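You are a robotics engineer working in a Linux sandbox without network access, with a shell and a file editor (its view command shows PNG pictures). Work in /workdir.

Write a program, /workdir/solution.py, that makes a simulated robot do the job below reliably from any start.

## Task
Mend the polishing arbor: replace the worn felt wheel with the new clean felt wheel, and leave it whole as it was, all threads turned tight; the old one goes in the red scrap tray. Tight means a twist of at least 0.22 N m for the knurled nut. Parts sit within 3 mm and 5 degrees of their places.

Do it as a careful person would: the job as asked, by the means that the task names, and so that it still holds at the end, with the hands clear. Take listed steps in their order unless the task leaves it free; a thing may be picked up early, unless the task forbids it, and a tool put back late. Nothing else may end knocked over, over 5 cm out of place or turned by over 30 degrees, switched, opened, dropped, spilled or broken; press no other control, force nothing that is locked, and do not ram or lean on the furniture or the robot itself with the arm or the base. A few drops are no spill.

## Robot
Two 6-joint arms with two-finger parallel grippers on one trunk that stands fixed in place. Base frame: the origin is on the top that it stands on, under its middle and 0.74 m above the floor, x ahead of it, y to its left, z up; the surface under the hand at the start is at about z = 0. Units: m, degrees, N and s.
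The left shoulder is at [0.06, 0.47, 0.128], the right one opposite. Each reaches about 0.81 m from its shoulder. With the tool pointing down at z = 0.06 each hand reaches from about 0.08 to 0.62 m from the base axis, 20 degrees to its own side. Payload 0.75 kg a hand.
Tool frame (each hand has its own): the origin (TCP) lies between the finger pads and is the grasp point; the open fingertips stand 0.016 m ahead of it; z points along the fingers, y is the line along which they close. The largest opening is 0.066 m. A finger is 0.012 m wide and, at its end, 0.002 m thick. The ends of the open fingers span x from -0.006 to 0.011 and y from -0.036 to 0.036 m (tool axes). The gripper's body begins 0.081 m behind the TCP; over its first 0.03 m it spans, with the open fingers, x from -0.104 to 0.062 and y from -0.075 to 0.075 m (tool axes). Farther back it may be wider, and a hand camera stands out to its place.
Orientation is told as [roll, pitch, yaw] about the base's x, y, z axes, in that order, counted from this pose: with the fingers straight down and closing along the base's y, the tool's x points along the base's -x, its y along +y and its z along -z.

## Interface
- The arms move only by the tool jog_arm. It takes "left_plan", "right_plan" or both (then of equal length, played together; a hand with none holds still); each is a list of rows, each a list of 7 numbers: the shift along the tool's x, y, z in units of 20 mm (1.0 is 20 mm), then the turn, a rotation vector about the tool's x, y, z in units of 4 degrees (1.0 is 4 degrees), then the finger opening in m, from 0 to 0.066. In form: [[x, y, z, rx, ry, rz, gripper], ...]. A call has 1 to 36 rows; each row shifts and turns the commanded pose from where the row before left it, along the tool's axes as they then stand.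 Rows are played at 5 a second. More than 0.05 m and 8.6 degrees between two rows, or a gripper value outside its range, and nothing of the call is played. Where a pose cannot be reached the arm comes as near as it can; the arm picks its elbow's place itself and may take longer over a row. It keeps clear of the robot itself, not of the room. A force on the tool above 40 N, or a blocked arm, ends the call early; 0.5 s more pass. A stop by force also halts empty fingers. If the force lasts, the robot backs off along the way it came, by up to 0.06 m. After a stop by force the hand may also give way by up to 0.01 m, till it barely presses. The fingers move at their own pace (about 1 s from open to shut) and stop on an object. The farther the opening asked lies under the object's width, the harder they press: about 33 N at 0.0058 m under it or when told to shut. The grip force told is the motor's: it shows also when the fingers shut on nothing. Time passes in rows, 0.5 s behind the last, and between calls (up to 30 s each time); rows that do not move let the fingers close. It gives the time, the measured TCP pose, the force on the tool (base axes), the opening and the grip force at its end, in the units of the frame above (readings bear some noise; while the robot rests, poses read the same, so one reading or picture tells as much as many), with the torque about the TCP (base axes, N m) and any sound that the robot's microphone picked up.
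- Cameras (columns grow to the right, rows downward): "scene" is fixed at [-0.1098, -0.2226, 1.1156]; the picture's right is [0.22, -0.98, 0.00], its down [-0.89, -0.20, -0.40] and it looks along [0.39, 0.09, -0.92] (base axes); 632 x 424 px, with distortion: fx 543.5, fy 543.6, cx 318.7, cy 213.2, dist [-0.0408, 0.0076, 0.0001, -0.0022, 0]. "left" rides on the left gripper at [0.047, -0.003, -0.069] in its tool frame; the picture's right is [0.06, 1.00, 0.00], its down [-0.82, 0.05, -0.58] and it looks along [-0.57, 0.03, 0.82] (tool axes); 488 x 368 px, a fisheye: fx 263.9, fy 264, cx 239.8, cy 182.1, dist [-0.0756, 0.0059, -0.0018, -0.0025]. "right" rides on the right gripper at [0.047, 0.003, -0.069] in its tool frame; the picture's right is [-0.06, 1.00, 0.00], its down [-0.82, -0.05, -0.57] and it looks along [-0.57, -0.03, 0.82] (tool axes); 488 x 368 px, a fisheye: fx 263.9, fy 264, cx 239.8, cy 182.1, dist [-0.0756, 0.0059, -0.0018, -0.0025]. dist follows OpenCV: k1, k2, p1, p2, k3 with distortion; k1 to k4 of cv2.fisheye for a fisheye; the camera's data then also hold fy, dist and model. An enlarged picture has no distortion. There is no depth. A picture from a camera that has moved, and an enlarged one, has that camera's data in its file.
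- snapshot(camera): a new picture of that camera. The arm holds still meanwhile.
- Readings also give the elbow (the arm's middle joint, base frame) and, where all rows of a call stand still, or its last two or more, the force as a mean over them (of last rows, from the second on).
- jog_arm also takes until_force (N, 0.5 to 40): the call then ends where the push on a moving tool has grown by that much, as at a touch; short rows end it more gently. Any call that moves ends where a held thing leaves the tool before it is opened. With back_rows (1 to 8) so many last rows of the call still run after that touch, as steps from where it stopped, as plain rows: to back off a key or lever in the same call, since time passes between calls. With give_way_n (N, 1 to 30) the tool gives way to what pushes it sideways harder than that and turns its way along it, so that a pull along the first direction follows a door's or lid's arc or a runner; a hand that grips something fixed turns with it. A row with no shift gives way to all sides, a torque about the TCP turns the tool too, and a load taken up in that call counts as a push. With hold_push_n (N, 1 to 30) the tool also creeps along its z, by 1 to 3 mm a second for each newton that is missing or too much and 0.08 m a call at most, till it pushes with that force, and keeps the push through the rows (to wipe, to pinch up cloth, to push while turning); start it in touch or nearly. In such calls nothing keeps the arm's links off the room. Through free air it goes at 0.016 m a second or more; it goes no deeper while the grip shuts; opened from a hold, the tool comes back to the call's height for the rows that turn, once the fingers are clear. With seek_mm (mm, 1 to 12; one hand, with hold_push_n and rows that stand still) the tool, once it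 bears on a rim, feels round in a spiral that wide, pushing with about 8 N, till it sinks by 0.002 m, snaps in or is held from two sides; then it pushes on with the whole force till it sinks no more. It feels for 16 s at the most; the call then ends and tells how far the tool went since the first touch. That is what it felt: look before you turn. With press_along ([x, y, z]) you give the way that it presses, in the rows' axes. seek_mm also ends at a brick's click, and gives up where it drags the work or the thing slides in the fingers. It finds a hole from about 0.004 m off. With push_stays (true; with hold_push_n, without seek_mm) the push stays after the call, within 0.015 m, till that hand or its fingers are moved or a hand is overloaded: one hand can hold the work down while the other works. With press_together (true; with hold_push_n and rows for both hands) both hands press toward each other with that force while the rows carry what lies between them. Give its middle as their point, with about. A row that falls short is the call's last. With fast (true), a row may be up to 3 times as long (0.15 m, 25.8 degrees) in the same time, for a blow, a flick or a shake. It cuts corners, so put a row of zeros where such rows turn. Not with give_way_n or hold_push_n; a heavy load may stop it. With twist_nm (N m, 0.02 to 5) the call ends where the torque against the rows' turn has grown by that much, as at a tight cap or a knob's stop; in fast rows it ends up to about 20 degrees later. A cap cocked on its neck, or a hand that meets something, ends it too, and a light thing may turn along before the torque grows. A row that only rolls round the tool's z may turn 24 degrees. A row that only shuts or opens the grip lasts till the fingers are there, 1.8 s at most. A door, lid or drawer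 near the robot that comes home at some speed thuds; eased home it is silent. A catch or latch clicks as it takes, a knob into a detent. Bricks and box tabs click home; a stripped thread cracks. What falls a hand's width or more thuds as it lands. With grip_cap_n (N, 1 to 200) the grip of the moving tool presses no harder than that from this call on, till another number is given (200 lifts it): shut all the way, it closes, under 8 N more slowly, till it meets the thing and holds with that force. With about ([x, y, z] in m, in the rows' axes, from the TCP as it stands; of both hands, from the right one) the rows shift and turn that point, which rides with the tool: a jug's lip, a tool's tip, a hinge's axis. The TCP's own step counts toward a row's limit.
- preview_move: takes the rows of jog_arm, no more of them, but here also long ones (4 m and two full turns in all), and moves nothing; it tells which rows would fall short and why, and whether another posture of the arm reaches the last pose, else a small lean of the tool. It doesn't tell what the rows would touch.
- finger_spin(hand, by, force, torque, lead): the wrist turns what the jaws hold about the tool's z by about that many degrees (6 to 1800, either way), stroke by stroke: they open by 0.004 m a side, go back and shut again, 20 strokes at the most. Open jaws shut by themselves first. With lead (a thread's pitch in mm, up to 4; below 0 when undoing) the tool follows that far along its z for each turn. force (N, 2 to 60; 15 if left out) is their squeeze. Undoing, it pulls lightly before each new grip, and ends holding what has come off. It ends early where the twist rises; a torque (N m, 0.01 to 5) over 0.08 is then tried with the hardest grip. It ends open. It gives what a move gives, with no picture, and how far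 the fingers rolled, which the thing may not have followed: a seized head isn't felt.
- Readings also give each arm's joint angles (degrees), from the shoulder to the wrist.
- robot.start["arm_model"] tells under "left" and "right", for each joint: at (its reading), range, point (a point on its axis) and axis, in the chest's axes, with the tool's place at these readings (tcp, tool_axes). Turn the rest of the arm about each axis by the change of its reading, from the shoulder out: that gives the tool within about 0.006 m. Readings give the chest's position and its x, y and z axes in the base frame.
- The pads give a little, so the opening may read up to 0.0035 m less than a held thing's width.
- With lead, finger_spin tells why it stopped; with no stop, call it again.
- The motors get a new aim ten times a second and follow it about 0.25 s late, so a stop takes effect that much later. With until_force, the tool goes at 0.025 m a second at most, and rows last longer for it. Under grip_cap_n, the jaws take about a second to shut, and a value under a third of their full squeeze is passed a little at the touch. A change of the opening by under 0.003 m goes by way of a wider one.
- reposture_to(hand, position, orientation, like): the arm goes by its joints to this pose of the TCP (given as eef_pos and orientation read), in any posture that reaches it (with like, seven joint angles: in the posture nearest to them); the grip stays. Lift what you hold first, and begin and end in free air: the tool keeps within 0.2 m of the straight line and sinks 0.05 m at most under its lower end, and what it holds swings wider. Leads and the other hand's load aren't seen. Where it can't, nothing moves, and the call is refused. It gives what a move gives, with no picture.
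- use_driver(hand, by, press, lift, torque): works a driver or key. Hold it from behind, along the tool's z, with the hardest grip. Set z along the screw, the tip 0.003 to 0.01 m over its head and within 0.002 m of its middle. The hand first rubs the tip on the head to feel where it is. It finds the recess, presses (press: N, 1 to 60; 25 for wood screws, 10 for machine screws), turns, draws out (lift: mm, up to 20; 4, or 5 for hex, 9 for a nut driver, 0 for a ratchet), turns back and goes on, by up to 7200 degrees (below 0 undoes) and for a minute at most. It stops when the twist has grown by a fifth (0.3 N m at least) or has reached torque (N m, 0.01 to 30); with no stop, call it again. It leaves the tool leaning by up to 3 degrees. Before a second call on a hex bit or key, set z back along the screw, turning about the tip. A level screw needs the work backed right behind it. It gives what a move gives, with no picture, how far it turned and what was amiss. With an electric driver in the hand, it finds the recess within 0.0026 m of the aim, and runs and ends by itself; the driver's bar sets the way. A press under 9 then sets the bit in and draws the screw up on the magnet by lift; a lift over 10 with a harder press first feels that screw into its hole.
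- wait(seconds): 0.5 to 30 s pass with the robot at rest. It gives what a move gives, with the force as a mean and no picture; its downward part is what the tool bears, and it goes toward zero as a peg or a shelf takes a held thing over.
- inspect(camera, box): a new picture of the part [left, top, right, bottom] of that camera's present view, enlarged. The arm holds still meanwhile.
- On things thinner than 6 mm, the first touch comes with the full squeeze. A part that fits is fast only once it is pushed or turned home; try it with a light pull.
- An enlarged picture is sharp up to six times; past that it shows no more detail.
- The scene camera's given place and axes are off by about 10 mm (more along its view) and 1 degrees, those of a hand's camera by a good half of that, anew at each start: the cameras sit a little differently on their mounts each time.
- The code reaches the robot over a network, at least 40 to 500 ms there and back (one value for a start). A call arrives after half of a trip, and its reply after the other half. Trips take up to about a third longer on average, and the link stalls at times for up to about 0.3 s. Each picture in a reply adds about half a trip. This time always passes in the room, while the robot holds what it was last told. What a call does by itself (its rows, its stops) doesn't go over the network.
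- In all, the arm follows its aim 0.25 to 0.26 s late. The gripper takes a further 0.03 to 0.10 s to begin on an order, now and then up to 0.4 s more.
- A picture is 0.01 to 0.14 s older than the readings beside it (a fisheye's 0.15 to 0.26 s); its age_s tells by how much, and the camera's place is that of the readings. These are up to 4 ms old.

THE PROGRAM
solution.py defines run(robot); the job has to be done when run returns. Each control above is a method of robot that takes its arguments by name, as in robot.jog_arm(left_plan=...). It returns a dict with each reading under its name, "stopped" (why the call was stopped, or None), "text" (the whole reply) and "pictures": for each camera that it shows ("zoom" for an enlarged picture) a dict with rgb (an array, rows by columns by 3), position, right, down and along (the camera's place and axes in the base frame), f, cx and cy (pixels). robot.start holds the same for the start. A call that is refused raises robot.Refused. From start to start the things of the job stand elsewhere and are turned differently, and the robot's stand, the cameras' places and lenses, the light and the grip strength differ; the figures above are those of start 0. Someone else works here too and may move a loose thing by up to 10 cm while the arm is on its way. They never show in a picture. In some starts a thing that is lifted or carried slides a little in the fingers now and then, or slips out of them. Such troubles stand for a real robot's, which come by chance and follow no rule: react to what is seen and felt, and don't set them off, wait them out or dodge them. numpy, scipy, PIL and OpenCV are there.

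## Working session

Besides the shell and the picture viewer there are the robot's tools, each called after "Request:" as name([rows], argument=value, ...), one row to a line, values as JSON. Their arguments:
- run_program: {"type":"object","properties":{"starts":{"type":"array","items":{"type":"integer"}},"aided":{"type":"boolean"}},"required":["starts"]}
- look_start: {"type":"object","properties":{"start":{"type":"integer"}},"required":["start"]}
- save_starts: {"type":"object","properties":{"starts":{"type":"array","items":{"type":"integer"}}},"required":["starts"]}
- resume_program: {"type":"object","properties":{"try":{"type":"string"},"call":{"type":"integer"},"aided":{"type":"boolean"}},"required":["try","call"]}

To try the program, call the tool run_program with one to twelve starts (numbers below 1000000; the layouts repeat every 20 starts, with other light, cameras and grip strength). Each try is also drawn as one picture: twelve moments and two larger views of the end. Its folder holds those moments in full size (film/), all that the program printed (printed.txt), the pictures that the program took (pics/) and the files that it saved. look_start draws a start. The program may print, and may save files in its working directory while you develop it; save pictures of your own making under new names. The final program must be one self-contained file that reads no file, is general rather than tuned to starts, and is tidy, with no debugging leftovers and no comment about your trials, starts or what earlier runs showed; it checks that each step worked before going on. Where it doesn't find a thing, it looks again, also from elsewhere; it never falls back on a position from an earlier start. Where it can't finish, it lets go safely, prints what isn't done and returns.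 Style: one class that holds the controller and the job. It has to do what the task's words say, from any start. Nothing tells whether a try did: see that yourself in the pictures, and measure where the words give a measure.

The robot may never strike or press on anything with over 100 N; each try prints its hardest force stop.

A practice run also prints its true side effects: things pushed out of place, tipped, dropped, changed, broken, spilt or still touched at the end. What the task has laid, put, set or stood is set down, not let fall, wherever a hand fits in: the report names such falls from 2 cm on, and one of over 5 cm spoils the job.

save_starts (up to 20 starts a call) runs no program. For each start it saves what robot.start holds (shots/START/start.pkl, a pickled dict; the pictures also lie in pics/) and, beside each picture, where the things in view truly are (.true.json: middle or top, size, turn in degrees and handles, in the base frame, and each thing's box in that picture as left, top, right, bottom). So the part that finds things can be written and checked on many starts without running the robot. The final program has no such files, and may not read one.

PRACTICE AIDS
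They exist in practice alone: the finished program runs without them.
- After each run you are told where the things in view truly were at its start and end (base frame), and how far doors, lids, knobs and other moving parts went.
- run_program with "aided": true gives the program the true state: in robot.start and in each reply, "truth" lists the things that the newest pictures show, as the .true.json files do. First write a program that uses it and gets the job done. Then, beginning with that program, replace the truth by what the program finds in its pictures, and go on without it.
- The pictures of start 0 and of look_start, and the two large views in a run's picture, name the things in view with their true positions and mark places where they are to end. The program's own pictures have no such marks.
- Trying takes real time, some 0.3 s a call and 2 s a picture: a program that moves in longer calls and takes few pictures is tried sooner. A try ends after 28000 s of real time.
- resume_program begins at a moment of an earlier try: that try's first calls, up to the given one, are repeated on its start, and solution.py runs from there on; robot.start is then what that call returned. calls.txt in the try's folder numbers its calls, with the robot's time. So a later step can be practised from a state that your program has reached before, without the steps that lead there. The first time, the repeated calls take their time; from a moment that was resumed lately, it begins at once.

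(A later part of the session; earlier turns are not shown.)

```bash
cd /workdir; sed -n 340,680p dev/p3_job.py; cat dev/dbg.py dev/e15.py dev/e10.py dev/mk.sh dev/final.sh dev/ed.py
```

```text
        self.let_go(hand)
        self.move(hand, raised(self.tool(hand), 0.04), 0.06)
        self.locate(hand)

    def set_down(self, hand, position):
        arm = self.arms[hand]
        self.check_hold(hand)
        goal = self.placing_pose(hand, position)
        self.travel(hand, raised(goal, 0.015))
        self.lower(hand, goal, 9)
        self.note(arm.load, self.tool(hand) @ arm.held)
        self.release(hand)

    def put_aside(self, hand, spots=None):
        """Set the load down on a bare place on the bench, or the barest that there is."""
        spots, seen = spots or self.free_spots(hand), []
        while spots and len(seen) < 4 and max(seen, default=[0])[0] < 0.8:
            spot = spots[0]
            self.travel(hand, raised(self.placing_pose(hand, spot), 0.07))
            seen.append((bareness(self.look_past(hand, "bench"), spot, doubt=1), *spot))
            spots = [p for p in spots if norm(p - spot) > 0.1]
        self.set_down(hand, np.array(max(seen)[1:]))

    # ------------------------------------------------------------ the nut

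    def nut_hand(self):
        return min(HANDS, key=lambda hand: self.bearing(hand, self.places["arbor"][:3, 3])[1])

    def rise(self):
        """How far over its seat the nut is on the stud."""
        return self.stack["nut"] - NUT_SEAT

    def over_nut(self, hand, roll, T=None):
        """The upright tool's pose for holding the nut at T, with the wrist at this roll."""
        position = (self.places["nut"] if T is None else T)[:3, 3]
        return pose(position + UP * (THINGS["nut"].floor + TIP), yawed(roll) @ self.facing(hand, position))

    def grip_nut(self, hand, roll):
        """Open, wind the wrist to this roll, and grip the nut on the stud."""
        self.arms[hand].held = None
        self.grip(hand, 0.055)
        self.roll(hand, roll - self.wrist_roll(hand))
        self.observe(hand, "nut")
        if "nut" not in self.stack:
            raise Setback("the nut has come off the stud")
        self.settle(hand, self.over_nut(hand, self.wrist_roll(hand)), 0.0008)
        self.take_hold(hand, "nut")

    def turn_nut(self, hand, way, lift=0.0, **options):
        """One stroke up (1) or down (-1) the thread.  Returns why it stopped early, if it did."""
        travel = np.clip(way * LEAD, -max(self.rise(), 0), LEAD)
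        stopped = self.roll(hand, way * STROKE, travel + lift, **options)
        self.note("nut", raised(self.places["nut"], 0 if stopped else travel))
        return stopped

    def lifts_off(self, hand):
        """Try the nut with a light pull."""
        here = self.tool(hand)
        for height in (0.008, 0.012, 0.016):
            self.move(hand, raised(here, height), free=False)
            if self.push(hand) < -13:
                break
            if (self.tool(hand) - here)[2, 3] > 0.005:
                self.note("nut", None)
                return True
        self.move(hand, here, free=False)
        return False

    def unscrew_nut(self, hand):
        self.approach(hand, "arbor", lambda: self.over_nut(hand, 0), (0.03, 0))
        for _ in range(14):
            self.grip_nut(hand, -STROKE / 2)
            ending = self.rise() + LEAD > THREAD - 0.002
            self.turn_nut(hand, 1, 0.004 * ending)
            if ending and self.lifts_off(hand):
                self.move(hand, raised(self.tool(hand), 0.025), 0.05)
                self.roll(hand, -self.wrist_roll(hand))
                return
        raise Trouble("the nut does not come off")

    def turn_over(self, hand):
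        """Right the upturned nut in two leans of the hand, standing it on its rim between them."""
        def astray():
            return norm(self.places["nut"][:3, 3] - spot) > 0.04

        def grasp():
            if astray() or askew(self.places["nut"]):
                raise Setback("the nut does not lie as it was put")
            return self.grasp_pose("nut", tool_axes(np.pi, rad(-36)))

        def leant(angle):
            axes = tool_axes(np.pi, rad(angle))
            return pose(middle - axes @ PAD, axes)

        # The leaning hand needs the open bench between the shoulder and the trunk.
        spot = self.arms[hand].points[1] * [0, 0.45, 0]
        if astray():
            self.move_aside("nut", hand, [spot])
        self.approach(hand, "nut", grasp, (0.05, 0.02, 0))
        middle = self.places["nut"][:3, 3] + NUT_RADIUS * UP
        for start in (grasp(), leant(0)):
            self.settle(hand, start)
            self.take_hold(hand, "nut")
            self.move(hand, raised(start, 0.015), 0.035, free=False)
            self.move(hand, raised(leant(50), 0.01))
            self.lower(hand, leant(50), 7)
            self.let_go(hand)
        self.move(hand, raised(leant(0), 0.04))
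        self.locate(hand)

    def start_nut(self, hand):
        """Bring the nut to the stud and turn it until the thread holds it."""
        arm, top = self.arms[hand], raised(self.places["arbor"], NUT_SEAT + THREAD)
        self.pick(hand, "nut", lambda: self.facing(hand, self.places["nut"][:3, 3]))
        if self.upturned:
            raise Setback("the nut is upside down")
        self.approach(hand, "arbor", lambda: self.over_nut(hand, 0, top), (0.035,))
        for _ in range(3):
            self.roll(hand, STROKE / 2 - self.wrist_roll(hand))
            goal = self.over_nut(hand, STROKE / 2, top)
            self.approach(hand, "arbor", lambda: goal, (0.015,))
            if not self.check_hold(hand) or norm(arm.held[:2, 3]) > 0.003 or tilt_of(DOWN @ arm.held[:3, :3]) > rad(2.5):
                raise Setback("the nut does not sit square in the fingers")
            goal[:3, 3] += (top - goal @ arm.held)[:3, 3]
            self.settle(hand, raised(goal, 0.006), 0.0004)
            self.lower(hand, goal, 12)
            self.note("nut", top)
            self.turn_nut(hand, -1, step=rad(8), twist_nm=0.15)
            self.move(hand, self.tool(hand), free=False)
            if not self.lifts_off(hand):
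                return
            self.move(hand, raised(goal, 0.015), 0.05)
        raise Setback("the thread does not take")

    def tighten_nut(self, hand):
        drags = []
        for _ in range(14):
            self.grip_nut(hand, STROKE / 2)
            if not self.turn_nut(hand, -1, step=rad(8), twist_nm=0.15):
                drags.append(self.twist(hand))
                continue
            self.observe(hand, "nut")
            if self.rise() > 0.0025:
                self.release(hand)
                self.unscrew_nut(hand)
                raise Setback("the nut binds before it is home")
            drag = np.median(drags) if len(drags) > 2 else 0.08
            for _ in range(12):
                self.roll(hand, rad(-1.5))
                twist = self.twist(hand) - drag
                if twist > TIGHT:
                    break
            if twist > 0.8 * TIGHT:
                self.release(hand)
                return
        raise Trouble("the nut does not get tight")

    # ------------------------------------------------------------ the job

    def survey(self):
        """Calibrate the hand cameras and find the arbor, the clean wheel and the tray."""
        for hand in HANDS:
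            self.park(hand)
        for hand in HANDS:
            for place in (PARKING, *LOOKOUTS):
                self.park(hand, place)
                if self.calibrate(hand):
                    break
            else:
                raise Trouble(f"the {hand} camera does not show its fingers")
            self.park(hand)
        for name in ("arbor", "clean wheel", "tray"):
            self.search(name)
        for hand in HANDS:
            self.park(hand)
        self.bench = self.look("scene")

        # A hand knows better than the scene camera where the work is as a whole.
        over = self.places["arbor"][:3, 3] + 0.15 * UP
        hand, axes = self.posture(over, lambda _, axes: [pose(over, axes)])
        self.approach(hand, "arbor", lambda: pose(over, axes), (0.07,))
        shift = pose(-self.arms[hand].error[:3] * [1, 1, 0])
        self.arms[hand].error[:2] = 0
        self.scene = self.bench.camera = shift @ self.scene
        self.places = {name: shift @ T for name, T in self.places.items()}
        self.places |= {name: raised(self.places["arbor"], height) for name, height in self.stack.items()}

    def remove_nut(self):
        """Leave the nut flat on the open bench, where its hand can take it from straight above."""
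        hand = self.nut_hand()
        if "nut" in self.stack:
            self.unscrew_nut(hand)
            self.put_aside(hand)
        for _ in range(4):
            T = self.places["nut"]
            above = self.grasp_pose("nut", self.facing(hand, T[:3, 3]))
            if (T[2, 3] < 0.007 and not askew(T) and norm((T - self.places["tray"])[:2, 3]) > 0.1
                    and self.suits(hand, above) and self.room("nut", above) >= ROOM):
                return
            self.move_aside("nut", hand)
        raise Setback("the nut does not lie in the open")

    def scrap_worn_wheel(self):
        name = "worn wheel"

        def poses(hand, axes):
            wheel, tray = self.places[name][:3, 3], self.places["tray"][:3, 3]
            swing = yawed(self.bearing(hand, tray)[0] - self.bearing(hand, wheel)[0])
            return [self.grasp_pose(name, axes), self.grasp_pose(name, swing @ axes, pose(tray))]

        def in_tray():
            T = self.placing_pose(hand, self.places["tray"][:3, 3] * [1, 1, 0])
            if not self.suits(hand, T, 0.02):
                raise Setback("the tray has to be reached another way")
            return T

        hand, axes = self.posture(self.places[name][:3, 3], poses)
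        if self.seat is None:
            above = self.grasp_pose(name, axes)
            self.approach(hand, "arbor", lambda: above, (0.07, 0.03))
            if not self.observe(hand, name):
                raise Setback("the worn wheel's pin holes do not show")
            self.seat = pose(self.places["arbor"][:3, 3] + FLANGE_TOP * UP, levelled(self.places[name])[:3, :3])
        self.pick(hand, name, lambda: axes)
        self.check_hold(hand)
        self.approach(hand, "tray", in_tray, (0.06,))
        self.set_down(hand, self.places["tray"][:3, 3] * [1, 1, 0] + 0.004 * UP)
        T = inv(levelled(self.places["tray"])) @ self.places[name]
        if abs(T[:2, 3]).max() > 0.036 or T[2, 3] > 0.018 or askew(T):
            raise Setback("the worn wheel does not lie in the tray")

    def wheel_axes(self, hand, axes):
        """How to hold the clean wheel so that its holes meet the pins once the tool is in these axes."""
        wheel = self.places["clean wheel"]
        heading, yaw = self.bearing(hand, wheel[:3, 3])[0], yaw_of(axes @ DOWN)
        wanted = yaw + yaw_of(wheel[:3, :3] @ self.seat[:3, :3].T)
        return yawed(heading + wrap(wanted - heading, np.pi) - yaw) @ axes

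    def slide_on(self, hand, seat):
        """Lower the wheel down the spindle; ease it where it binds, and turn it to find the pins."""
        arm, goal, height = self.arms[hand], seat, 0.061
        wiggles = list(rad([2.5, -2.5, 5, -5, 7.5, -7.5]))
        self.settle(hand, raised(goal, height) @ inv(arm.held), 0.0004)
        for _ in range(14):
            self.lower(hand, goal @ inv(arm.held), 13)
            self.check_hold(hand)
            wheel = self.tool(hand) @ arm.held
            before, height = height, (wheel - seat)[2, 3]
            if height < 0.003:
                return
            if tilt_of(wheel) > rad(4.5):  # it is wedged, and has to come off again
                break
            if height < PIN_HEIGHT + 0.003 and before - height < 0.002:
                if not wiggles:
                    break
                goal = seat @ pose(axes=yawed(wiggles.pop(0)))
            self.move(hand, raised(goal, height + 0.003) @ inv(arm.held), free=False)
        self.move(hand, raised(self.tool(hand), 0.075 - height), 0.035, free=False)
        raise Setback("the clean wheel does not go down on the flange")

    def mount_clean_wheel(self):
        name = "clean wheel"
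        if self.places[name][2, 3] > 0.03:
            self.move_aside(name)
        hand, axes = self.posture(self.seat[:3, 3], lambda hand, axes: [
            self.grasp_pose(name, axes, self.seat), self.grasp_pose(name, self.wheel_axes(hand, axes))])
        arm, planned = self.arms[hand], self.grasp_pose(name, axes, self.seat)

        # The wheel will hide the spindle, so the hand's error there is taken beforehand.
        self.approach(hand, "arbor", lambda: planned, (0.075, 0.06))
        self.pick(hand, name, lambda: self.wheel_axes(hand, axes))
        self.check_hold(hand)
        self.travel(hand, raised(planned, 0.075))
        if not self.check_hold(hand):
            raise Setback("the clean wheel cannot be made out in the fingers")
        seat = min((self.seat @ pose(axes=yawed(angle)) for angle in (0, np.pi)),
                   key=lambda T: norm(difference(T @ inv(arm.held), planned)))
        self.slide_on(hand, seat)
        self.note(name, self.tool(hand) @ arm.held)
        self.release(hand)
        if self.stack.get(name) != FLANGE_TOP:
            raise Setback("the clean wheel does not lie on the flange")

    def fit_nut(self):
        hand = self.nut_hand()
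        if "nut" in self.stack and self.rise() < THREAD - 0.002:
            self.approach(hand, "arbor", lambda: self.over_nut(hand, 0), (0.03, 0))
        else:
            self.remove_nut()
            if self.upturned:
                self.turn_over(hand)
                self.remove_nut()
            self.start_nut(hand)
        self.tighten_nut(hand)
        if "nut" not in self.stack or self.rise() > 0.0025:
            raise Setback("the nut is not home")

    def recover(self):
        """Empty the hands after a setback, and find out where what they handled is now."""
        for hand, arm in self.arms.items():
            if arm.held is not None and arm.load not in self.places:
                self.put_aside(hand)
            elif arm.load:
                self.release(hand)

    def attempt(self, step, tries=10):
        for count in range(tries):
            try:
                if count:
                    self.recover()
                return step()
            except Setback as setback:
                print(f"Setback: {setback}.")
        raise Trouble("there were too many setbacks")

    def run(self):
        steps = {"find the parts": self.survey,
                 "take off the nut": self.remove_nut,
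                 "put the worn wheel in the tray": self.scrap_worn_wheel,
                 "mount the clean wheel": self.mount_clean_wheel,
                 "put on the nut and tighten it": self.fit_nut}
        try:
            for name in list(steps):
                self.attempt(steps[name])
                del steps[name]
            print("Done: the clean wheel is on, its nut is tight, and the worn wheel is in the tray.")
        except (Trouble, self.robot.Refused) as trouble:
            print(f"Stopped: {trouble}. Not done: {'; '.join(steps)}.")
        for ending in (self.recover, lambda: self.park("left"), lambda: self.park("right")):
            try:
                self.attempt(ending, 2)
            except (Trouble, self.robot.Refused) as trouble:
                print(f"The hands could not be cleared: {trouble}.")



import pickle, os, sys, types
_m=types.ModuleType('arb'); sys.modules['arb']=_m
for _c in (Thing,Outline): _c.__module__='arb'; setattr(_m,_c.__name__,_c)
np.set_printoptions(precision=4,suppress=True,linewidth=170)
_LOG=[]
def log(*a):
    with open('log.txt','a') as f: _print(*a,file=f)
def say(*a): log(*a); print(*a)
_fit=fit; _N=[0]; _LAST={}
def draw(view,shape,T,col=(0,255,0)):
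    if not hasattr(view,'dbg'): view.dbg=np.ascontiguousarray(np.clip(view.image,0,255).astype(np.uint8)[...,::-1])
    for part in shape:
        if part.weight:
            for u in project(view,apply(T,trace(view,part,T)[0]))[::2]:
                if 0<=u[0]<view.dbg.shape[1]-1 and 0<=u[1]<view.dbg.shape[0]-1: view.dbg[int(u[1]+.5),int(u[0]+.5)]=col
    cv2.imwrite(f'v{view.n:03d}_{view.name}.png',view.dbg)
def fit(view,shape,guess,*a,**k):
    r=_fit(view,shape,guess,*a,**k)
    with open('fits.pkl','ab') as f: pickle.dump((view.n,[p._replace(points=p.points.astype(np.float32)) for p in shape],guess,a,k,r.pose,r.score),f)
    draw(view,shape,r.pose,(0,255,0) if r.score>.6 else (0,0,255))
    log(f'   fit v{view.n}',f'{r.score:.2f}',' '.join(f'{k}:{v:.2f}' for k,v in r.scores.items() if v),'fill %.2f'%r.fill,'moved',fmt(difference(r.pose,guess)))
    return r
def fmt(d): return 'mm %5.1f %5.1f %5.1f deg %5.1f %5.1f %5.1f'%(*(d[:3]*1e3),*np.degrees(d[3:]))
class Spy:
    def __init__(s,r): s._r=r; s.start=r.start; s.Refused=r.Refused; s.n=0; s.job=None
    def __getattr__(s,k):
        f=getattr(s._r,k)
        def g(**a):
            r=f(**a); s.n+=1
            if k not in ('inspect','wait'):
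                h=a.get('hand') or ('left' if 'left_plan' in a else 'right')
                o={x:y for x,y in a.items() if 'plan' not in x and x!='hand'}
                extra=[l for l in r['text'].split('\n') if not l.startswith(('time','left_','right_','chest','left joints','right joints','truth'))and not(l.startswith('stops so far'))]
                if h+'_eef_pos' in r and (s.job is None or extra or o or len(a.get(h+'_plan',[]))!=1): log(f"#{s.n} {r['time']:.0f}s {k[:6]} {h[0]} {len(a.get(h+'_plan',[]))}",o or '',np.array(r[h+'_eef_pos'])*1e3,r[h+'_orientation'],'F',r[h+'_contact_force'],'M',r[h+'_wrist_torque'][2],'g',r[h+'_finger_gap'],r[h+'_grip_force'],' | '.join(extra))
            return r
        return g
class Dev(ArborJob):
    def __init__(s,robot,state=None):
        spy=Spy(robot)
        if state:
            d=pickle.load(open(state,'rb')); spy.n=d.pop('_n'); s.upturned=False; s.knocks=0; s.__dict__.update(d); s.robot=spy
            if 'gains' in d: s.woods={k:WOOD/v for k,v in d['gains'].items()}
            if not hasattr(s.bench,'glare'): s.bench.glare=np.zeros_like(s.bench.hidden)
            if 'left_eef_pos' in robot.start:
                old=s.now;s.now=robot.start
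                for h in HANDS:
                    if norm(np.array(old[h+'_eef_pos'])-s.now[h+'_eef_pos'])>0.001 or abs(old[h+'_orientation'][2]-s.now[h+'_orientation'][2])>1: s.resync(h)
        else: super().__init__(spy)
        spy.job=s
    def resync(self, hand):
        J = self.forward(hand, self.joints(hand))[1]
        self.arms[hand].command = nudged(self.reading(hand), J @ self.arms[hand].sag)
    def note(s,name,T):
        super().note(name,T)
        if T is not None: log('NOTE',name,(T[:3,3]*1e3).round(1),'tilt %.1f yaw %.1f'%(np.degrees(tilt_of(T)),np.degrees(yaw_of(T[:3,:3]))),'stack' if name in s.stack else '','UPTURNED' if name=='nut' and s.upturned else '')
    def recover(s):
        log('RECOVER'); s.save('recover%d'%s.robot.n); super().recover()
    def attempt(s,step,*a):
        log('STEP',step.__name__); super().attempt(step,*a); a or s.save(step.__name__)
    def save(s,tag):
        d={k:v for k,v in s.__dict__.items() if k!='robot'}; d['now']={k:v for k,v in s.now.items() if k!='pictures'}; d['_n']=s.robot.n
        pickle.dump(d,open(f'state_{tag}.pkl','wb')); log('== saved',tag,'at call',s.robot.n)
    def look(s,name,*a,**k):
        b=s.reading(name) if name in HANDS and not s.at_rest else None
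        v=super().look(name,*a,**k); v.n=s.robot.n
        if b is not None: log('CREEP',fmt(difference(s.reading(name),b)))
        d=dict(v.__dict__); d['image']=v.image.astype(np.float16); d.pop('colours');d.pop('patches')
        if name in HANDS: d['tool']=s.tool(name); d['gap']=s.gap(name)
        pickle.dump(d,open(f'v{v.n:03d}.pkl','wb')); draw(v,[],None)
        return v
    def check_hold(s,h):
        old=s.arms[h].held; r=super().check_hold(h); log('HOLD',r,s.arms[h].load,fmt(difference(s.arms[h].held,old)),'pos',(s.arms[h].held[:3,3]*1e3).round(1)); return r
    def lower(s,h,goal,*a,**k):
        s._low=[]; 
        try: r=super().lower(h,goal,*a,**k)
        finally: log('LOWER',s.arms[h].load,' '.join('%.1f/%.0f'%((z-goal[2,3])*1e3,f) for z,f in s._low[-24:])); s._low=None
        return r
    def move(s,h,*a,**k):
        r=super().move(h,*a,**k)
        if getattr(s,'_low',None) is not None: s._low.append((s.tool(h)[2,3],s.now[h+'_contact_force'][2]))
        return r
    def twist(s,h):
        t=super().twist(h); log('TWIST %.2f roll %.0f'%(t,np.degrees(s.wrist_roll(h)))); return t
    def lifts_off(s,h):
        z=s.tool(h)[2,3]; s._low=[]; r=super().lifts_off(h); log('PULL',r,' '.join('%.1f/%.0f'%((a-z)*1e3,f) for a,f in s._low)); s._low=None; return r

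def loadview(f):
    v=SimpleNamespace(**pickle.load(open(f,'rb'))); v.image=v.image.astype(np.float32); v.__dict__.setdefault('glare',np.zeros_like(v.hidden)); return prepare(v)

_print=print
def print(*a): log(*a); _print(*a)
def say(*a): print(*a)
class Drop(Dev):
    budget={'nut':3,'worn wheel':0,'clean wheel':0}
    def setup(s):
        s.rng=np.random.default_rng(int(abs(s.now['left_eef_pos'][0]*1e4)+abs(s.lenses['scene']['position'][0])*1e7)); s.left=dict(s.budget); s.truth={}
    def look(s,name,*a,**k):
        r=s.robot._r; keep=r.inspect
        class R:
            def __getattr__(_,k): return getattr(r,k)
            def inspect(_,**a):
                x=keep(**a); s.truth=x.get('truth') or s.truth; return x
        s.robot._r=R()
        try: return super().look(name,*a,**k)
        finally: s.robot._r=r
    def note(s,name,T):
        super().note(name,T)
        if T is not None and name not in s.stack: log('   TRUTH',str([t for t in (s.truth if isinstance(s.truth,list) else s.truth.items()) if name.split()[0] in str(t).lower()[:60]])[:260])
    def travel(s,hand,goal):
        arm=s.arms[hand]
        if arm.held is not None and arm.load not in s.places and s.left[arm.load]>0 and not getattr(s,'busy',0) and s.rng.random()<0.6:
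            here=s.tool(hand); arbor=s.places['arbor'][:3,3]
            ends=sorted((here,goal),key=lambda T:norm((T[:3,3]-arbor)[:2]))
            d=(ends[1]-ends[0])[:3,3]; L=norm(d[:2])+1e-6
            t=min(1,s.rng.choice([s.rng.uniform(0.01,0.05),s.rng.uniform(0.04,0.12),s.rng.uniform(0,L)])/L)
            p=ends[0][:3,3]+t*d; p[2]=CLEAR
            a=s.rng.uniform(0,2*np.pi); tilt=rad(s.rng.choice([0,10,25]))
            T=pose(p,turn(tilt*np.array([np.cos(a),np.sin(a),0]))@s.facing(hand,p,min(tilt_of(here[:3,:3]@DOWN),rad(20))))
            super().travel(hand,T)
            s.left[arm.load]-=1
            print('INJECT',arm.load,'at',((p-arbor)*1e3).round(),'tilt %.0f'%np.degrees(tilt))
            arm.held=None; s.grip(hand,0.056); s.grip(hand,0)
            raise Setback('dropped on purpose')
        super().travel(hand,goal)
    def attempt(s,step,*a): 
        log('STEP',step.__name__); ArborJob.attempt(s,step,*(a or (14,))); a or s.save(step.__name__)
def run(robot):
    s=Drop(robot); s.setup(); s.run()
def run(robot):
    Dev(robot).run()
#!/bin/bash
cd /workdir/dev; cat p1_head.py p2_ctrl.py $(ls p3_job.py 2>/dev/null) dbg.py $1 > ../solution.py; python3 -m py_compile ../solution.py
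#!/bin/bash
cd /workdir/dev; (cat p1_head.py p2_ctrl.py p3_job.py; printf 'def run(robot):\n    ArborJob(robot).run()\n') > ../solution.py; python3 -m py_compile ../solution.py
def sub(p,pairs):
    s=open(p).read()
    for a,b in pairs:
        assert s.count(a)==1,(s.count(a),a)
        s=s.replace(a,b)
    open(p,'w').write(s)
def between(p,a,b):
    s=open(p).read(); i=s.index(a); return s[i:s.index(b,i)] if b else s[i:]
P1,P2,P3=('/workdir/dev/'+x for x in ('p1_head.py','p2_ctrl.py','p3_job.py'))
```

```bash
cd /workdir/runs; grep -l "out of reach" */log.txt | head -50; echo; grep -n "out of reach" 040_start*/log.txt | cut -c1-420
```

```text
039_start11/log.txt
039_start3/log.txt
039_start4/log.txt
039_start8/log.txt
040_start16/log.txt
040_start4/log.txt

040_start16/log.txt:1070:#386 605s jog_ar l 5  [314.2 155.2  69. ] [0.3, -44.4, -51.7] F [2.4, 1.9, -5.3] M -0.1 g 0.0659 0.0 left hand out of reach, approached as far as the arm can: row 2 (row 2: the arm can't take that pose from this posture; short by 0.006 m and 0.0 degrees)
040_start4/log.txt:226:#114 212s jog_ar l 5  [247.5  65.7 201.2] [0.7, 24.4, -63.2] F [-6.6, 14.9, -5.7] M 0.0 g 0.066 0.2 left hand out of reach, approached as far as the arm can: row 2 (row 2: joint 5 at its end (1 is at the shoulder); short by 0.007 m and 0.0 degrees)
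```

```bash
cd /workdir/runs; grep -n -v "^   fit\|^CREEP" 040_start4/log.txt | awk -F: '$1>330 && $1<520' | cut -c1-260 | head -70
```

```text
333:NOTE worn wheel [305.8  18.5  72.7] tilt 0.2 yaw 91.0 stack 
334:#134 252s jog_ar r 2  [305.   10.7 154.5] [3.9, -14.9, 63.4] F [2.7, 4.6, 2.7] M 0.0 g 0.0661 0.1 
341:NOTE worn wheel [306.2  18.9  73.3] tilt 0.1 yaw 90.3 stack 
342:#137 256s jog_ar r 2  [305.7  11.8 127.4] [3.8, -15.4, 63.6] F [0.1, 0.5, 3.9] M 0.01 g 0.0661 0.1 
349:NOTE worn wheel [306.7  18.8  73.2] tilt 0.1 yaw 89.1 stack 
350:#141 262s jog_ar r 3  [305.8  10.2 124.1] [3.8, -14.9, 63.2] F [-5.2, -8.7, 0.0] M -0.03 g 0.0475 33.0 
351:#142 265s jog_ar r 12  [305.3  11.  187.8] [3.9, -14.4, 63.1] F [-5.6, -9.0, -5.2] M 0.01 g 0.0475 32.8 
358:HOLD True worn wheel mm  -0.1   0.2   0.1 deg  -0.4  -0.4  -0.5 pos [11.2  0.1 48. ]
359:#145 272s jog_ar r 11  [ 310.4 -219.5  191.9] [3.8, -13.6, 45.6] F [6.6, 6.9, -0.4] M -0.03 g 0.0475 33.3 
360:#146 274s jog_ar r 5  [ 311.6 -220.2  111.9] [3.7, -13.7, 45.7] F [-0.4, -0.1, 3.0] M 0.03 g 0.0475 33.4 
366:NOTE tray [ 310.  -206.    -1.9] tilt 0.9 yaw 85.9  
367:   TRUTH [{'name': 'red scrap tray', 'centre': [0.31, -0.21, 0.015], 'size': [0.17, 0.16, 0.03], 'yaw': -93.0, 'tilt': 0, 'foot_top_z': [0.0, 0.03]}]
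373:HOLD True worn wheel mm  -0.0   0.0  -0.0 deg  -0.0  -0.1  -0.1 pos [11.2  0.2 47.9]
374:#150 279s jog_ar r 2  [ 309.4 -213.9   71.1] [3.5, -13.3, 46.5] F [0.8, 0.0, 2.4] M -0.01 g 0.0475 33.4 
375:LOWER worn wheel 13.0/2 9.7/2 7.1/2 3.3/2 0.9/3 -0.8/5 -1.9/9 -2.3/15
376:NOTE worn wheel [ 313.4 -203.6    2. ] tilt 0.8 yaw 73.0  
377:   TRUTH [{'name': 'worn felt wheel', 'centre': [0.313, -0.215, 0.084], 'size': [0.1, 0.1, 0.044], 'yaw': -106.0, 'tilt': 1, 'foot_top_z': [0.061, 0.107]}]
378:#160 292s jog_ar r 3  [ 312.4 -211.8   53.2] [3.2, -14.4, 46.5] F [-1.5, -0.8, -1.4] M -0.06 g 0.0659 0.0 
379:#161 294s jog_ar r 5  [ 311.6 -213.2   91.6] [3.1, -14.5, 46.6] F [0.9, 0.2, -5.6] M -0.08 g 0.0659 0.0 
386:NOTE worn wheel [ 313.3 -201.8    2.2] tilt 1.2 yaw 73.7  
387:   TRUTH [{'name': 'worn felt wheel', 'centre': [0.313, -0.205, 0.026], 'size': [0.1, 0.1, 0.044], 'yaw': -105.0, 'tilt': 0, 'foot_top_z': [0.004, 0.048]}]
388:== saved scrap_worn_wheel at call 163
389:STEP mount_clean_wheel
390:#164 299s jog_ar r 6  [ 312.4 -213.4  190.6] [3.2, -14.6, 46.7] F [0.7, 1.1, -5.4] M -0.04 g 0.0659 0.0 
391:#165 302s jog_ar r 10  [ 312.6 -414.7  240.1] [1.9, 3.5, 14.9] F [-4.1, -0.6, -3.8] M -0.02 g 0.0659 0.0 
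392:#166 307s jog_ar l 18  [300.3  20.4 171.4] [2.3, -7.4, -60.4] F [-5.8, 12.0, -4.4] M -0.02 g 0.066 0.1 
403:#172 316s jog_ar l 2  [303.2  21.6 165.6] [1.8, -5.9, -60.2] F [-4.1, 8.6, -4.8] M 0.01 g 0.066 0.0 
404:#173 318s jog_ar l 9  [318.1 202.2 179.6] [1.2, -8.0, -52.1] F [6.2, -6.9, 2.1] M 0.04 g 0.066 0.0 
405:#174 320s jog_ar l 3  [322.4 198.7 112.4] [1.2, -7.6, -52.2] F [0.4, -0.9, 3.3] M 0.01 g 0.066 0.0 
412:NOTE clean wheel [318.7 203.8   0.3] tilt 0.2 yaw -82.4  
413:   TRUTH [{'name': 'clean felt wheel', 'centre': [0.318, 0.204, 0.022], 'size': [0.1, 0.1, 0.044], 'yaw': -82.0, 'tilt': 0, 'foot_top_z': [0.0, 0.044]}]
414:#177 324s jog_ar l 2  [323.2 199.8  74. ] [1.4, -7.5, -52.7] F [0.3, -1.6, 3.5] M 0.06 g 0.066 0.1 
421:NOTE clean wheel [318.6 203.7   0.5] tilt 0.3 yaw -82.5  
422:   TRUTH [{'name': 'clean felt wheel', 'centre': [0.318, 0.204, 0.022], 'size': [0.1, 0.1, 0.044], 'yaw': -82.0, 'tilt': 0, 'foot_top_z': [0.0, 0.044]}]
423:#180 328s jog_ar l 2  [322.2 200.9  45.8] [1.4, -7.8, -52.7] F [2.5, -1.0, 4.7] M -0.01 g 0.066 0.0 
430:NOTE clean wheel [318.5 203.4   0.2] tilt 0.2 yaw -82.4  
431:   TRUTH [{'name': 'clean felt wheel', 'centre': [0.318, 0.204, 0.022], 'size': [0.1, 0.1, 0.044], 'yaw': -82.0, 'tilt': 0, 'foot_top_z': [0.0, 0.044]}]
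432:#189 340s jog_ar l 3  [318.4 204.1  47.8] [1.5, -8.0, -52.5] F [-2.7, 3.8, 2.2] M -0.09 g 0.0475 33.1 
433:#190 343s jog_ar l 11  [311.4 210.6 114.8] [1.0, -7.2, -52.5] F [0.4, -0.4, -8.1] M -0.02 g 0.0475 32.5 
440:HOLD True clean wheel mm   0.0   0.2  -0.0 deg   0.0  -0.2   0.1 pos [ 6.6 -0.2 48.9]
441:#193 348s jog_ar l 5  [301.4 220.7 186. ] [0.9, -6.6, -52.5] F [0.4, 0.0, -7.2] M -0.03 g 0.0475 33.3 
442:#194 351s jog_ar l 10  [300.5  30.7 197.5] [1.8, -7.1, -59.9] F [-6.2, 11.3, -7.4] M 0.02 g 0.0475 32.7 
449:HOLD True clean wheel mm   0.0   0.0   0.0 deg   0.0  -0.0   0.1 pos [ 6.6 -0.2 48.9]
450:#197 356s jog_ar l 2  [303.3  25.  182.1] [1.8, -7.1, -60.0] F [-1.0, 3.1, -0.1] M -0.02 g 0.0475 33.2 
451:LOWER clean wheel 58.5/2 57.1/3 54.2/2 51.2/2 49.8/1 48.9/3 45.4/3 43.2/8 42.9/7 42.2/8
458:HOLD True clean wheel mm   2.6   0.1  -0.5 deg  -0.4   4.0  -0.9 pos [ 9.3 -0.  48.3]
459:LOWER clean wheel 43.0/5 42.7/6 41.6/8 33.9/7 33.7/5 33.6/7
466:HOLD True clean wheel mm   4.8   0.2  -1.5 deg  -0.3   7.3  -0.3 pos [14.1  0.2 46.9]
467:#226 391s jog_ar l 7  [307.3  15.9 189.3] [1.5, -12.1, -60.7] F [-4.4, 8.6, -5.6] M -0.02 g 0.0475 32.1 
468:Setback: the clean wheel does not go down on the flange.
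469:RECOVER
470:== saved recover226 at call 226
471:#227 395s jog_ar l 12  [323.  258.1 193.2] [0.8, -20.7, -37.5] F [5.9, -5.7, 1.8] M -0.03 g 0.0475 32.4 
472:#228 397s jog_ar l 5  [327.2 255.  116. ] [1.7, -20.0, -38.0] F [1.4, -0.4, 3.4] M 0.0 g 0.0475 32.4 
479:HOLD True clean wheel mm  -0.4  -0.0   0.2 deg   0.2  -0.7   0.5 pos [13.7  0.1 47. ]
480:#232 402s jog_ar l 3  [326.4 255.3  58. ] [1.6, -19.0, -37.9] F [1.8, -1.0, 3.3] M 0.06 g 0.0475 32.9 
481:LOWER clean wheel 4.4/-1 3.4/1 2.6/3 1.0/9 0.6/14
482:NOTE clean wheel [327.  254.1   0.8] tilt 0.8 yaw -67.0  
483:   TRUTH [{'name': 'clean felt wheel', 'centre': [0.329, 0.254, 0.09], 'size': [0.1, 0.1, 0.044], 'yaw': -67.0, 'tilt': 1, 'foot_top_z': [0.066, 0.114]}]
484:#239 412s jog_ar l 3  [326.1 254.3  47.4] [1.5, -19.6, -38.2] F [-2.0, 0.4, -1.1] M -0.03 g 0.0662 0.1 
485:#240 414s jog_ar l 5  [325.1 254.7  82.2] [1.4, -18.7, -38.0] F [0.3, -0.8, -5.6] M -0.03 g 0.0662 0.1 
492:NOTE clean wheel [327.5 253.3   0.4] tilt 0.6 yaw -67.8  
493:   TRUTH [{'name': 'clean felt wheel', 'centre': [0.328, 0.254, 0.022], 'size': [0.1, 0.1, 0.044], 'yaw': -68.0, 'tilt': 0, 'foot_top_z': [0.0, 0.044]}]
494:#243 419s jog_ar l 6  [315.2 261.4 189.3] [1.2, -18.8, -38.0] F [-0.7, 0.0, -4.9] M 0.02 g 0.0662 0.1 
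495:#244 422s jog_ar l 12  [299.6  29.3 203.5] [1.8, -7.6, -60.1] F [-5.3, 10.7, -5.0] M 0.0 g 0.0662 0.0 
501:#247 427s jog_ar l 2  [303.8  22.7 185.6] [1.7, -7.5, -60.2] F [0.9, -0.9, 4.0] M 0.01 g 0.0662 0.1 
507:#250 433s jog_ar l 11  [331.3 251.1 192.3] [0.3, -8.8, -38.2] F [6.4, -6.2, 2.9] M 0.0 g 0.0662 0.0 
508:#251 435s jog_ar l 5  [334.9 247.2 117.5] [1.1, -8.4, -37.9] F [0.8, -0.7, 4.0] M -0.02 g 0.0662 0.0 
515:NOTE clean wheel [328.7 254.9   0.5] tilt 0.4 yaw -67.9  
516:   TRUTH [{'name': 'clean felt wheel', 'centre': [0.328, 0.254, 0.022], 'size': [0.1, 0.1, 0.044], 'yaw': -68.0, 'tilt': 0, 'foot_top_z': [0.0, 0.044]}]
```

```bash
cd /workdir/runs; grep -n -v "^   fit\|^CREEP" 040_start4/log.txt | awk -F: '$1>205 && $1<300' | cut -c1-230 | head -40; grep -n "^11[2-6]\b" 040_start4/calls.txt | cut -c1-600; echo; grep -n -v "^   fit\|^CREEP" 040_start16/log.txt | awk -F: '$1>1050 && $1<1130' | cut -c1-230 | head -24
```

```text
211:NOTE nut [305.5  19.  126.4] tilt 0.7 yaw -2.2 stack 
212:#103 191s jog_ar l 3  [305.4  19.6 144.9] [-1.6, 0.8, 155.6] F [6.1, -12.9, 2.7] M 0.0 g 0.041 32.2 
213:#104 194s jog_ar l 14  [305.2  21.5 147.3] [-0.9, -1.7, 83.1] F [1.4, -4.1, -1.7] M -0.01 g 0.041 32.6 
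214:NOTE nut [305.5  19.  127.8] tilt 0.7 yaw -2.2 stack 
215:PULL True 8.1/-6
216:#106 197s jog_ar l 3  [304.   23.1 178.3] [-0.6, -2.0, 83.0] F [-6.9, 14.3, -6.9] M -0.01 g 0.041 32.7 
217:#107 199s jog_ar l 7  [304.6  22.4 178.6] [1.6, 1.5, -61.3] F [1.0, -2.3, 1.0] M -0.01 g 0.041 32.5 
218:#109 203s jog_ar l 6  [249.   62.6 188.8] [0.7, 23.8, -63.2] F [1.6, -2.2, 0.8] M 0.0 g 0.041 32.2 
219:INJECT nut at [-57.  45. 190.] tilt 25
220:#110 205s jog_ar l 3  [248.6  62.8 188.6] [0.6, 24.0, -63.3] F [2.2, -3.1, 2.6] M 0.03 g 0.0562 0.1 heard: thud
221:#111 208s jog_ar l 3  [248.4  63.8 188. ] [0.7, 24.3, -63.2] F [-3.3, 7.8, -1.7] M -0.02 g 0.0001 23.2 
222:Setback: dropped on purpose.
223:RECOVER
224:== saved recover111 at call 111
225:#113 211s jog_ar l 3  [248.2  64.  188.1] [0.7, 24.4, -63.2] F [4.6, -11.0, 4.3] M 0.02 g 0.066 0.1 
226:#114 212s jog_ar l 5  [247.5  65.7 201.2] [0.7, 24.4, -63.2] F [-6.6, 14.9, -5.7] M 0.0 g 0.066 0.2 left hand out of reach, approached as far as the arm can: row 2 (row 2: joint 5 at its end (1 is at the shoulder); short by 0.
112:112 208.8 s jog_arm
113:113 211.2 s jog_arm
114:114 212.5 s jog_arm
115:115 213.9 s wait
116:116 214.3 s inspect

1051:HOLD True clean wheel mm   5.1  -0.0   0.3 deg  -0.7   6.7  -0.9 pos [32.   0.3 41.4]
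1052:#371 585s jog_ar l 9  [298.2 -32.5 198.4] [-0.9, -39.9, -33.0] F [0.5, -1.3, -6.3] M -0.09 g 0.047 32.7 
1053:Setback: the clean wheel does not go down on the flange.
1054:RECOVER
1055:== saved recover371 at call 371
1056:#372 588s jog_ar l 9  [317.8 154.1 198.9] [-0.7, -45.6, -49.9] F [5.4, -6.7, 0.1] M -0.02 g 0.047 32.9 
1057:#373 590s jog_ar l 5  [317.3 155.8 125.8] [-0.7, -45.0, -49.6] F [0.4, -1.3, 2.8] M -0.02 g 0.047 33.1 
1064:HOLD True clean wheel mm  -0.9   0.0   0.9 deg  -0.7  -1.9  -0.5 pos [31.1  0.4 42.2]
1065:#377 594s jog_ar l 3  [315.  154.5  69. ] [-0.6, -43.6, -50.2] F [0.9, -1.3, 3.0] M 0.07 g 0.047 32.6 
1066:LOWER clean wheel 14.8/3 11.3/4 7.3/4 3.6/3 2.6/5 1.9/9
1067:NOTE clean wheel [319.4 157.    2.4] tilt 0.8 yaw 74.1  
1068:   TRUTH [{'name': 'clean felt wheel', 'centre': [0.323, 0.153, 0.092], 'size': [0.1, 0.1, 0.044], 'yaw': -105.0, 'tilt': 1, 'foot_top_z': [0.07, 0.115]}]
1069:#385 604s jog_ar l 3  [314.4 154.2  54. ] [-0.2, -44.1, -51.5] F [-0.7, 0.4, 0.0] M 0.01 g 0.0659 0.1 
1070:#386 605s jog_ar l 5  [314.2 155.2  69. ] [0.3, -44.4, -51.7] F [2.4, 1.9, -5.3] M -0.1 g 0.0659 0.0 left hand out of reach, approached as far as the arm can: row 2 (row 2: the arm can't take that pose from this posture; shor
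1077:NOTE clean wheel [319.7 157.5   3. ] tilt 0.4 yaw 74.4  
1078:   TRUTH [{'name': 'clean felt wheel', 'centre': [0.321, 0.151, 0.022], 'size': [0.1, 0.1, 0.044], 'yaw': -106.0, 'tilt': 0, 'foot_top_z': [0.0, 0.044]}]
1079:#389 610s jog_ar l 7  [320.1 157.8 179. ] [1.4, -47.2, -51.2] F [0.9, -1.5, -5.7] M -0.01 g 0.0659 0.0 
1080:#390 613s jog_ar l 10  [306.3 -31.2 196.6] [1.6, -21.6, -63.0] F [-6.3, 13.0, -4.6] M -0.02 g 0.0659 0.1 
1091:#397 623s jog_ar l 9  [326.9 143.3 194.9] [2.1, -20.6, -80.6] F [7.8, -7.2, 1.8] M 0.04 g 0.0659 0.0 
1092:#398 624s jog_ar l 3  [324.7 143.1 122.7] [0.7, -19.7, -80.1] F [-0.8, 1.5, 1.3] M 0.03 g 0.0659 0.0 
1099:NOTE clean wheel [320.6 156.8  -0.4] tilt 0.7 yaw 73.4  
1100:   TRUTH [{'name': 'clean felt wheel', 'centre': [0.321, 0.151, 0.022], 'size': [0.1, 0.1, 0.044], 'yaw': -106.0, 'tilt': 0, 'foot_top_z': [0.0, 0.044]}]
1101:#401 628s jog_ar l 2  [323.5 144.8  81. ] [1.0, -19.5, -80.8] F [1.9, -0.6, 4.0] M 0.02 g 0.0659 0.1 
1108:NOTE clean wheel [320.3 157.   -0.2] tilt 0.7 yaw 73.5  
```

```bash
cd /workdir/runs; grep -n -v "^   fit\|^CREEP\|TRUTH" 040_start16/log.txt | awk '/STEP mount/{f=1} f' | cut -c1-200 | head -42; grep -n "Setback\|INJECT\|stop" 040_start16/log.txt | cut -c1-200 | head -20
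```

```text
917:STEP mount_clean_wheel
918:#261 448s jog_ar r 5  [ 311.5 -251.5  187.1] [0.6, -8.2, 42.6] F [1.9, 1.5, -5.4] M 0.04 g 0.0659 0.1 
919:#262 450s jog_ar r 8  [ 309.2 -411.9  238.6] [1.1, -1.2, 16.3] F [2.4, -0.3, -2.7] M 0.02 g 0.0659 0.1 
920:#263 455s jog_ar l 20  [298.5 -24.4 196.6] [0.7, -20.0, -34.0] F [-5.8, 12.8, -5.2] M -0.05 g 0.0659 0.0 
931:#270 467s jog_ar l 21  [397.5  74.8 189.1] [0.6, -20.4, -138.6] F [-3.3, 2.6, 0.4] M -0.01 g 0.0659 0.1 
932:#271 468s jog_ar l 3  [397.6  73.2 120.2] [0.9, -20.5, -137.9] F [4.9, -3.9, 3.2] M -0.02 g 0.0659 0.0 
939:NOTE clean wheel [396.6  83.4  -0.8] tilt 1.0 yaw -12.9  
941:#274 472s jog_ar l 2  [398.   76.   83.7] [1.9, -19.9, -137.7] F [3.1, -1.3, 2.9] M -0.03 g 0.0659 0.1 
948:NOTE clean wheel [396.4  83.8  -0.8] tilt 1.0 yaw -12.7  
950:#277 476s jog_ar l 2  [397.4  78.1  52.5] [2.0, -19.8, -137.6] F [2.0, -1.8, 4.0] M -0.05 g 0.0659 0.2 
957:NOTE clean wheel [395.9  84.2  -0.8] tilt 1.0 yaw -12.0  
959:#288 488s jog_ar l 3  [396.5  77.9  50. ] [1.4, -19.9, -136.4] F [-5.5, 5.6, 0.7] M 0.04 g 0.0475 32.2 
960:#289 491s jog_ar l 11  [395.3  79.  114.1] [0.1, -20.0, -136.2] F [0.3, 0.3, -7.9] M 0.07 g 0.0475 33.1 
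967:HOLD True clean wheel mm   0.1  -0.9  -0.1 deg  -0.1   0.0  -0.2 pos [15.8  0.2 47.9]
968:#292 496s jog_ar l 5  [393.8  81.2 183.8] [-1.0, -19.8, -135.5] F [-10.6, 8.5, -7.2] M 0.06 g 0.0475 33.3 
969:#293 500s jog_ar l 20  [297.9 -33.2 197.8] [-0.2, -20.4, -34.4] F [-5.5, 14.8, -6.8] M -0.05 g 0.0475 32.6 
976:HOLD True clean wheel mm   0.1  -0.0   0.0 deg   0.2   0.1   0.2 pos [15.9  0.2 47.9]
977:#296 504s jog_ar l 2  [302.2 -34.3 185.5] [-0.7, -20.9, -33.7] F [7.0, -17.6, 1.5] M 0.02 g 0.0475 32.8 
978:LOWER clean wheel 58.6/-2 58.5/-1 55.7/2 53.4/2 50.1/2 46.5/3 45.8/2 42.2/8 42.0/7 41.3/12
985:HOLD True clean wheel mm   2.5   0.1  -1.1 deg  -0.2   3.8  -0.3 pos [18.4  0.2 46.8]
986:#312 521s jog_ar l 2  [301.3 -35.5 168. ] [-0.6, -24.5, -33.9] F [6.3, -16.0, 0.9] M 0.04 g 0.0475 33.1 
987:LOWER clean wheel 43.1/2 43.2/3 43.0/4
994:HOLD True clean wheel mm   0.6  -0.0  -0.3 deg  -0.1   0.9  -0.0 pos [19.   0.2 46.5]
995:LOWER clean wheel 43.7/1 42.2/0 42.0/12 41.8/11
1002:HOLD True clean wheel mm   1.4   0.0  -0.8 deg   0.1   2.2   0.4 pos [20.4  0.3 45.7]
1003:LOWER clean wheel 43.2/3 43.1/6 42.8/6
1010:HOLD True clean wheel mm   1.1   0.0  -0.7 deg  -0.2   1.8  -0.2 pos [21.4  0.3 45.1]
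1011:LOWER clean wheel 45.0/1 43.4/2 43.4/6 43.3/10
1018:HOLD True clean wheel mm   0.2  -0.0  -0.1 deg   0.1   0.3   0.2 pos [21.6  0.3 45. ]
1019:LOWER clean wheel 42.2/-1 41.7/9 41.7/11
1026:HOLD True clean wheel mm   1.1   0.0  -0.7 deg  -0.1   1.8  -0.1 pos [22.7  0.3 44.3]
1027:LOWER clean wheel 45.4/0 42.7/0 42.5/6 42.2/11
1034:HOLD True clean wheel mm   1.6   0.0  -1.1 deg   0.4   2.8   0.7 pos [24.4  0.3 43.2]
1035:LOWER clean wheel 46.4/-0 44.0/5 42.9/10 42.6/12 41.9/14
1042:HOLD True clean wheel mm   2.5   0.0  -2.0 deg  -0.1   4.6  -0.1 pos [26.9  0.4 41.1]
1043:#359 571s jog_ar l 2  [299.  -31.8 170.9] [-1.3, -39.2, -32.3] F [4.0, -13.8, -0.5] M 0.13 g 0.0471 33.4 
1044:LOWER clean wheel 46.6/-0 45.9/-0 45.1/6 40.8/3 37.8/3 37.4/6 36.3/10 35.9/12 36.1/13
1051:HOLD True clean wheel mm   5.1  -0.0   0.3 deg  -0.7   6.7  -0.9 pos [32.   0.3 41.4]
1052:#371 585s jog_ar l 9  [298.2 -32.5 198.4] [-0.9, -39.9, -33.0] F [0.5, -1.3, -6.3] M -0.09 g 0.047 32.7 
1053:Setback: the clean wheel does not go down on the flange.
1054:RECOVER
1055:== saved recover371 at call 371
226:INJECT nut at [-100.  -97.  190.] tilt 25
229:Setback: dropped on purpose.
339:INJECT nut at [-62. -61. 190.] tilt 25
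342:Setback: dropped on purpose.
657:INJECT nut at [-162.  -60.  190.] tilt 0
660:Setback: dropped on purpose.
1053:Setback: the clean wheel does not go down on the flange.
1147:Setback: the clean wheel does not go down on the flange.
1250:Setback: the clean wheel does not go down on the flange.
1317:#557 833s jog_ar l 12  [302.1 191.3 118. ] [0.4, -19.0, -48.2] F [1.1, -2.4, 2.8] M 0.02 g 0.0 24.1 stopped in row 12 (left hand): the held thing left the tool; the commanded pose is now the meas
1318:Setback: the clean wheel slipped out of the fingers.
1642:Setback: the nut is upside down.
1732:#765 1133s jog_ar r 12  [ 137.1 -179.    85. ] [0.3, -0.6, 77.4] F [0.1, 0.8, 1.1] M 0.02 g 0.0003 25.9 stopped in row 12 (right hand): the held thing left the tool; the commanded pose is now the
1733:Setback: the nut slipped out of the fingers.
2137:#940 1460s jog_ar r 36 {'twist_nm': 0.15} [301.7 -26.  135.3] [-1.4, 0.3, 175.5] F [-4.5, -7.1, -3.6] M -0.34 g 0.0411 32.6 stopped in row 6 (right hand): the torque grew by the amount asked; the
```

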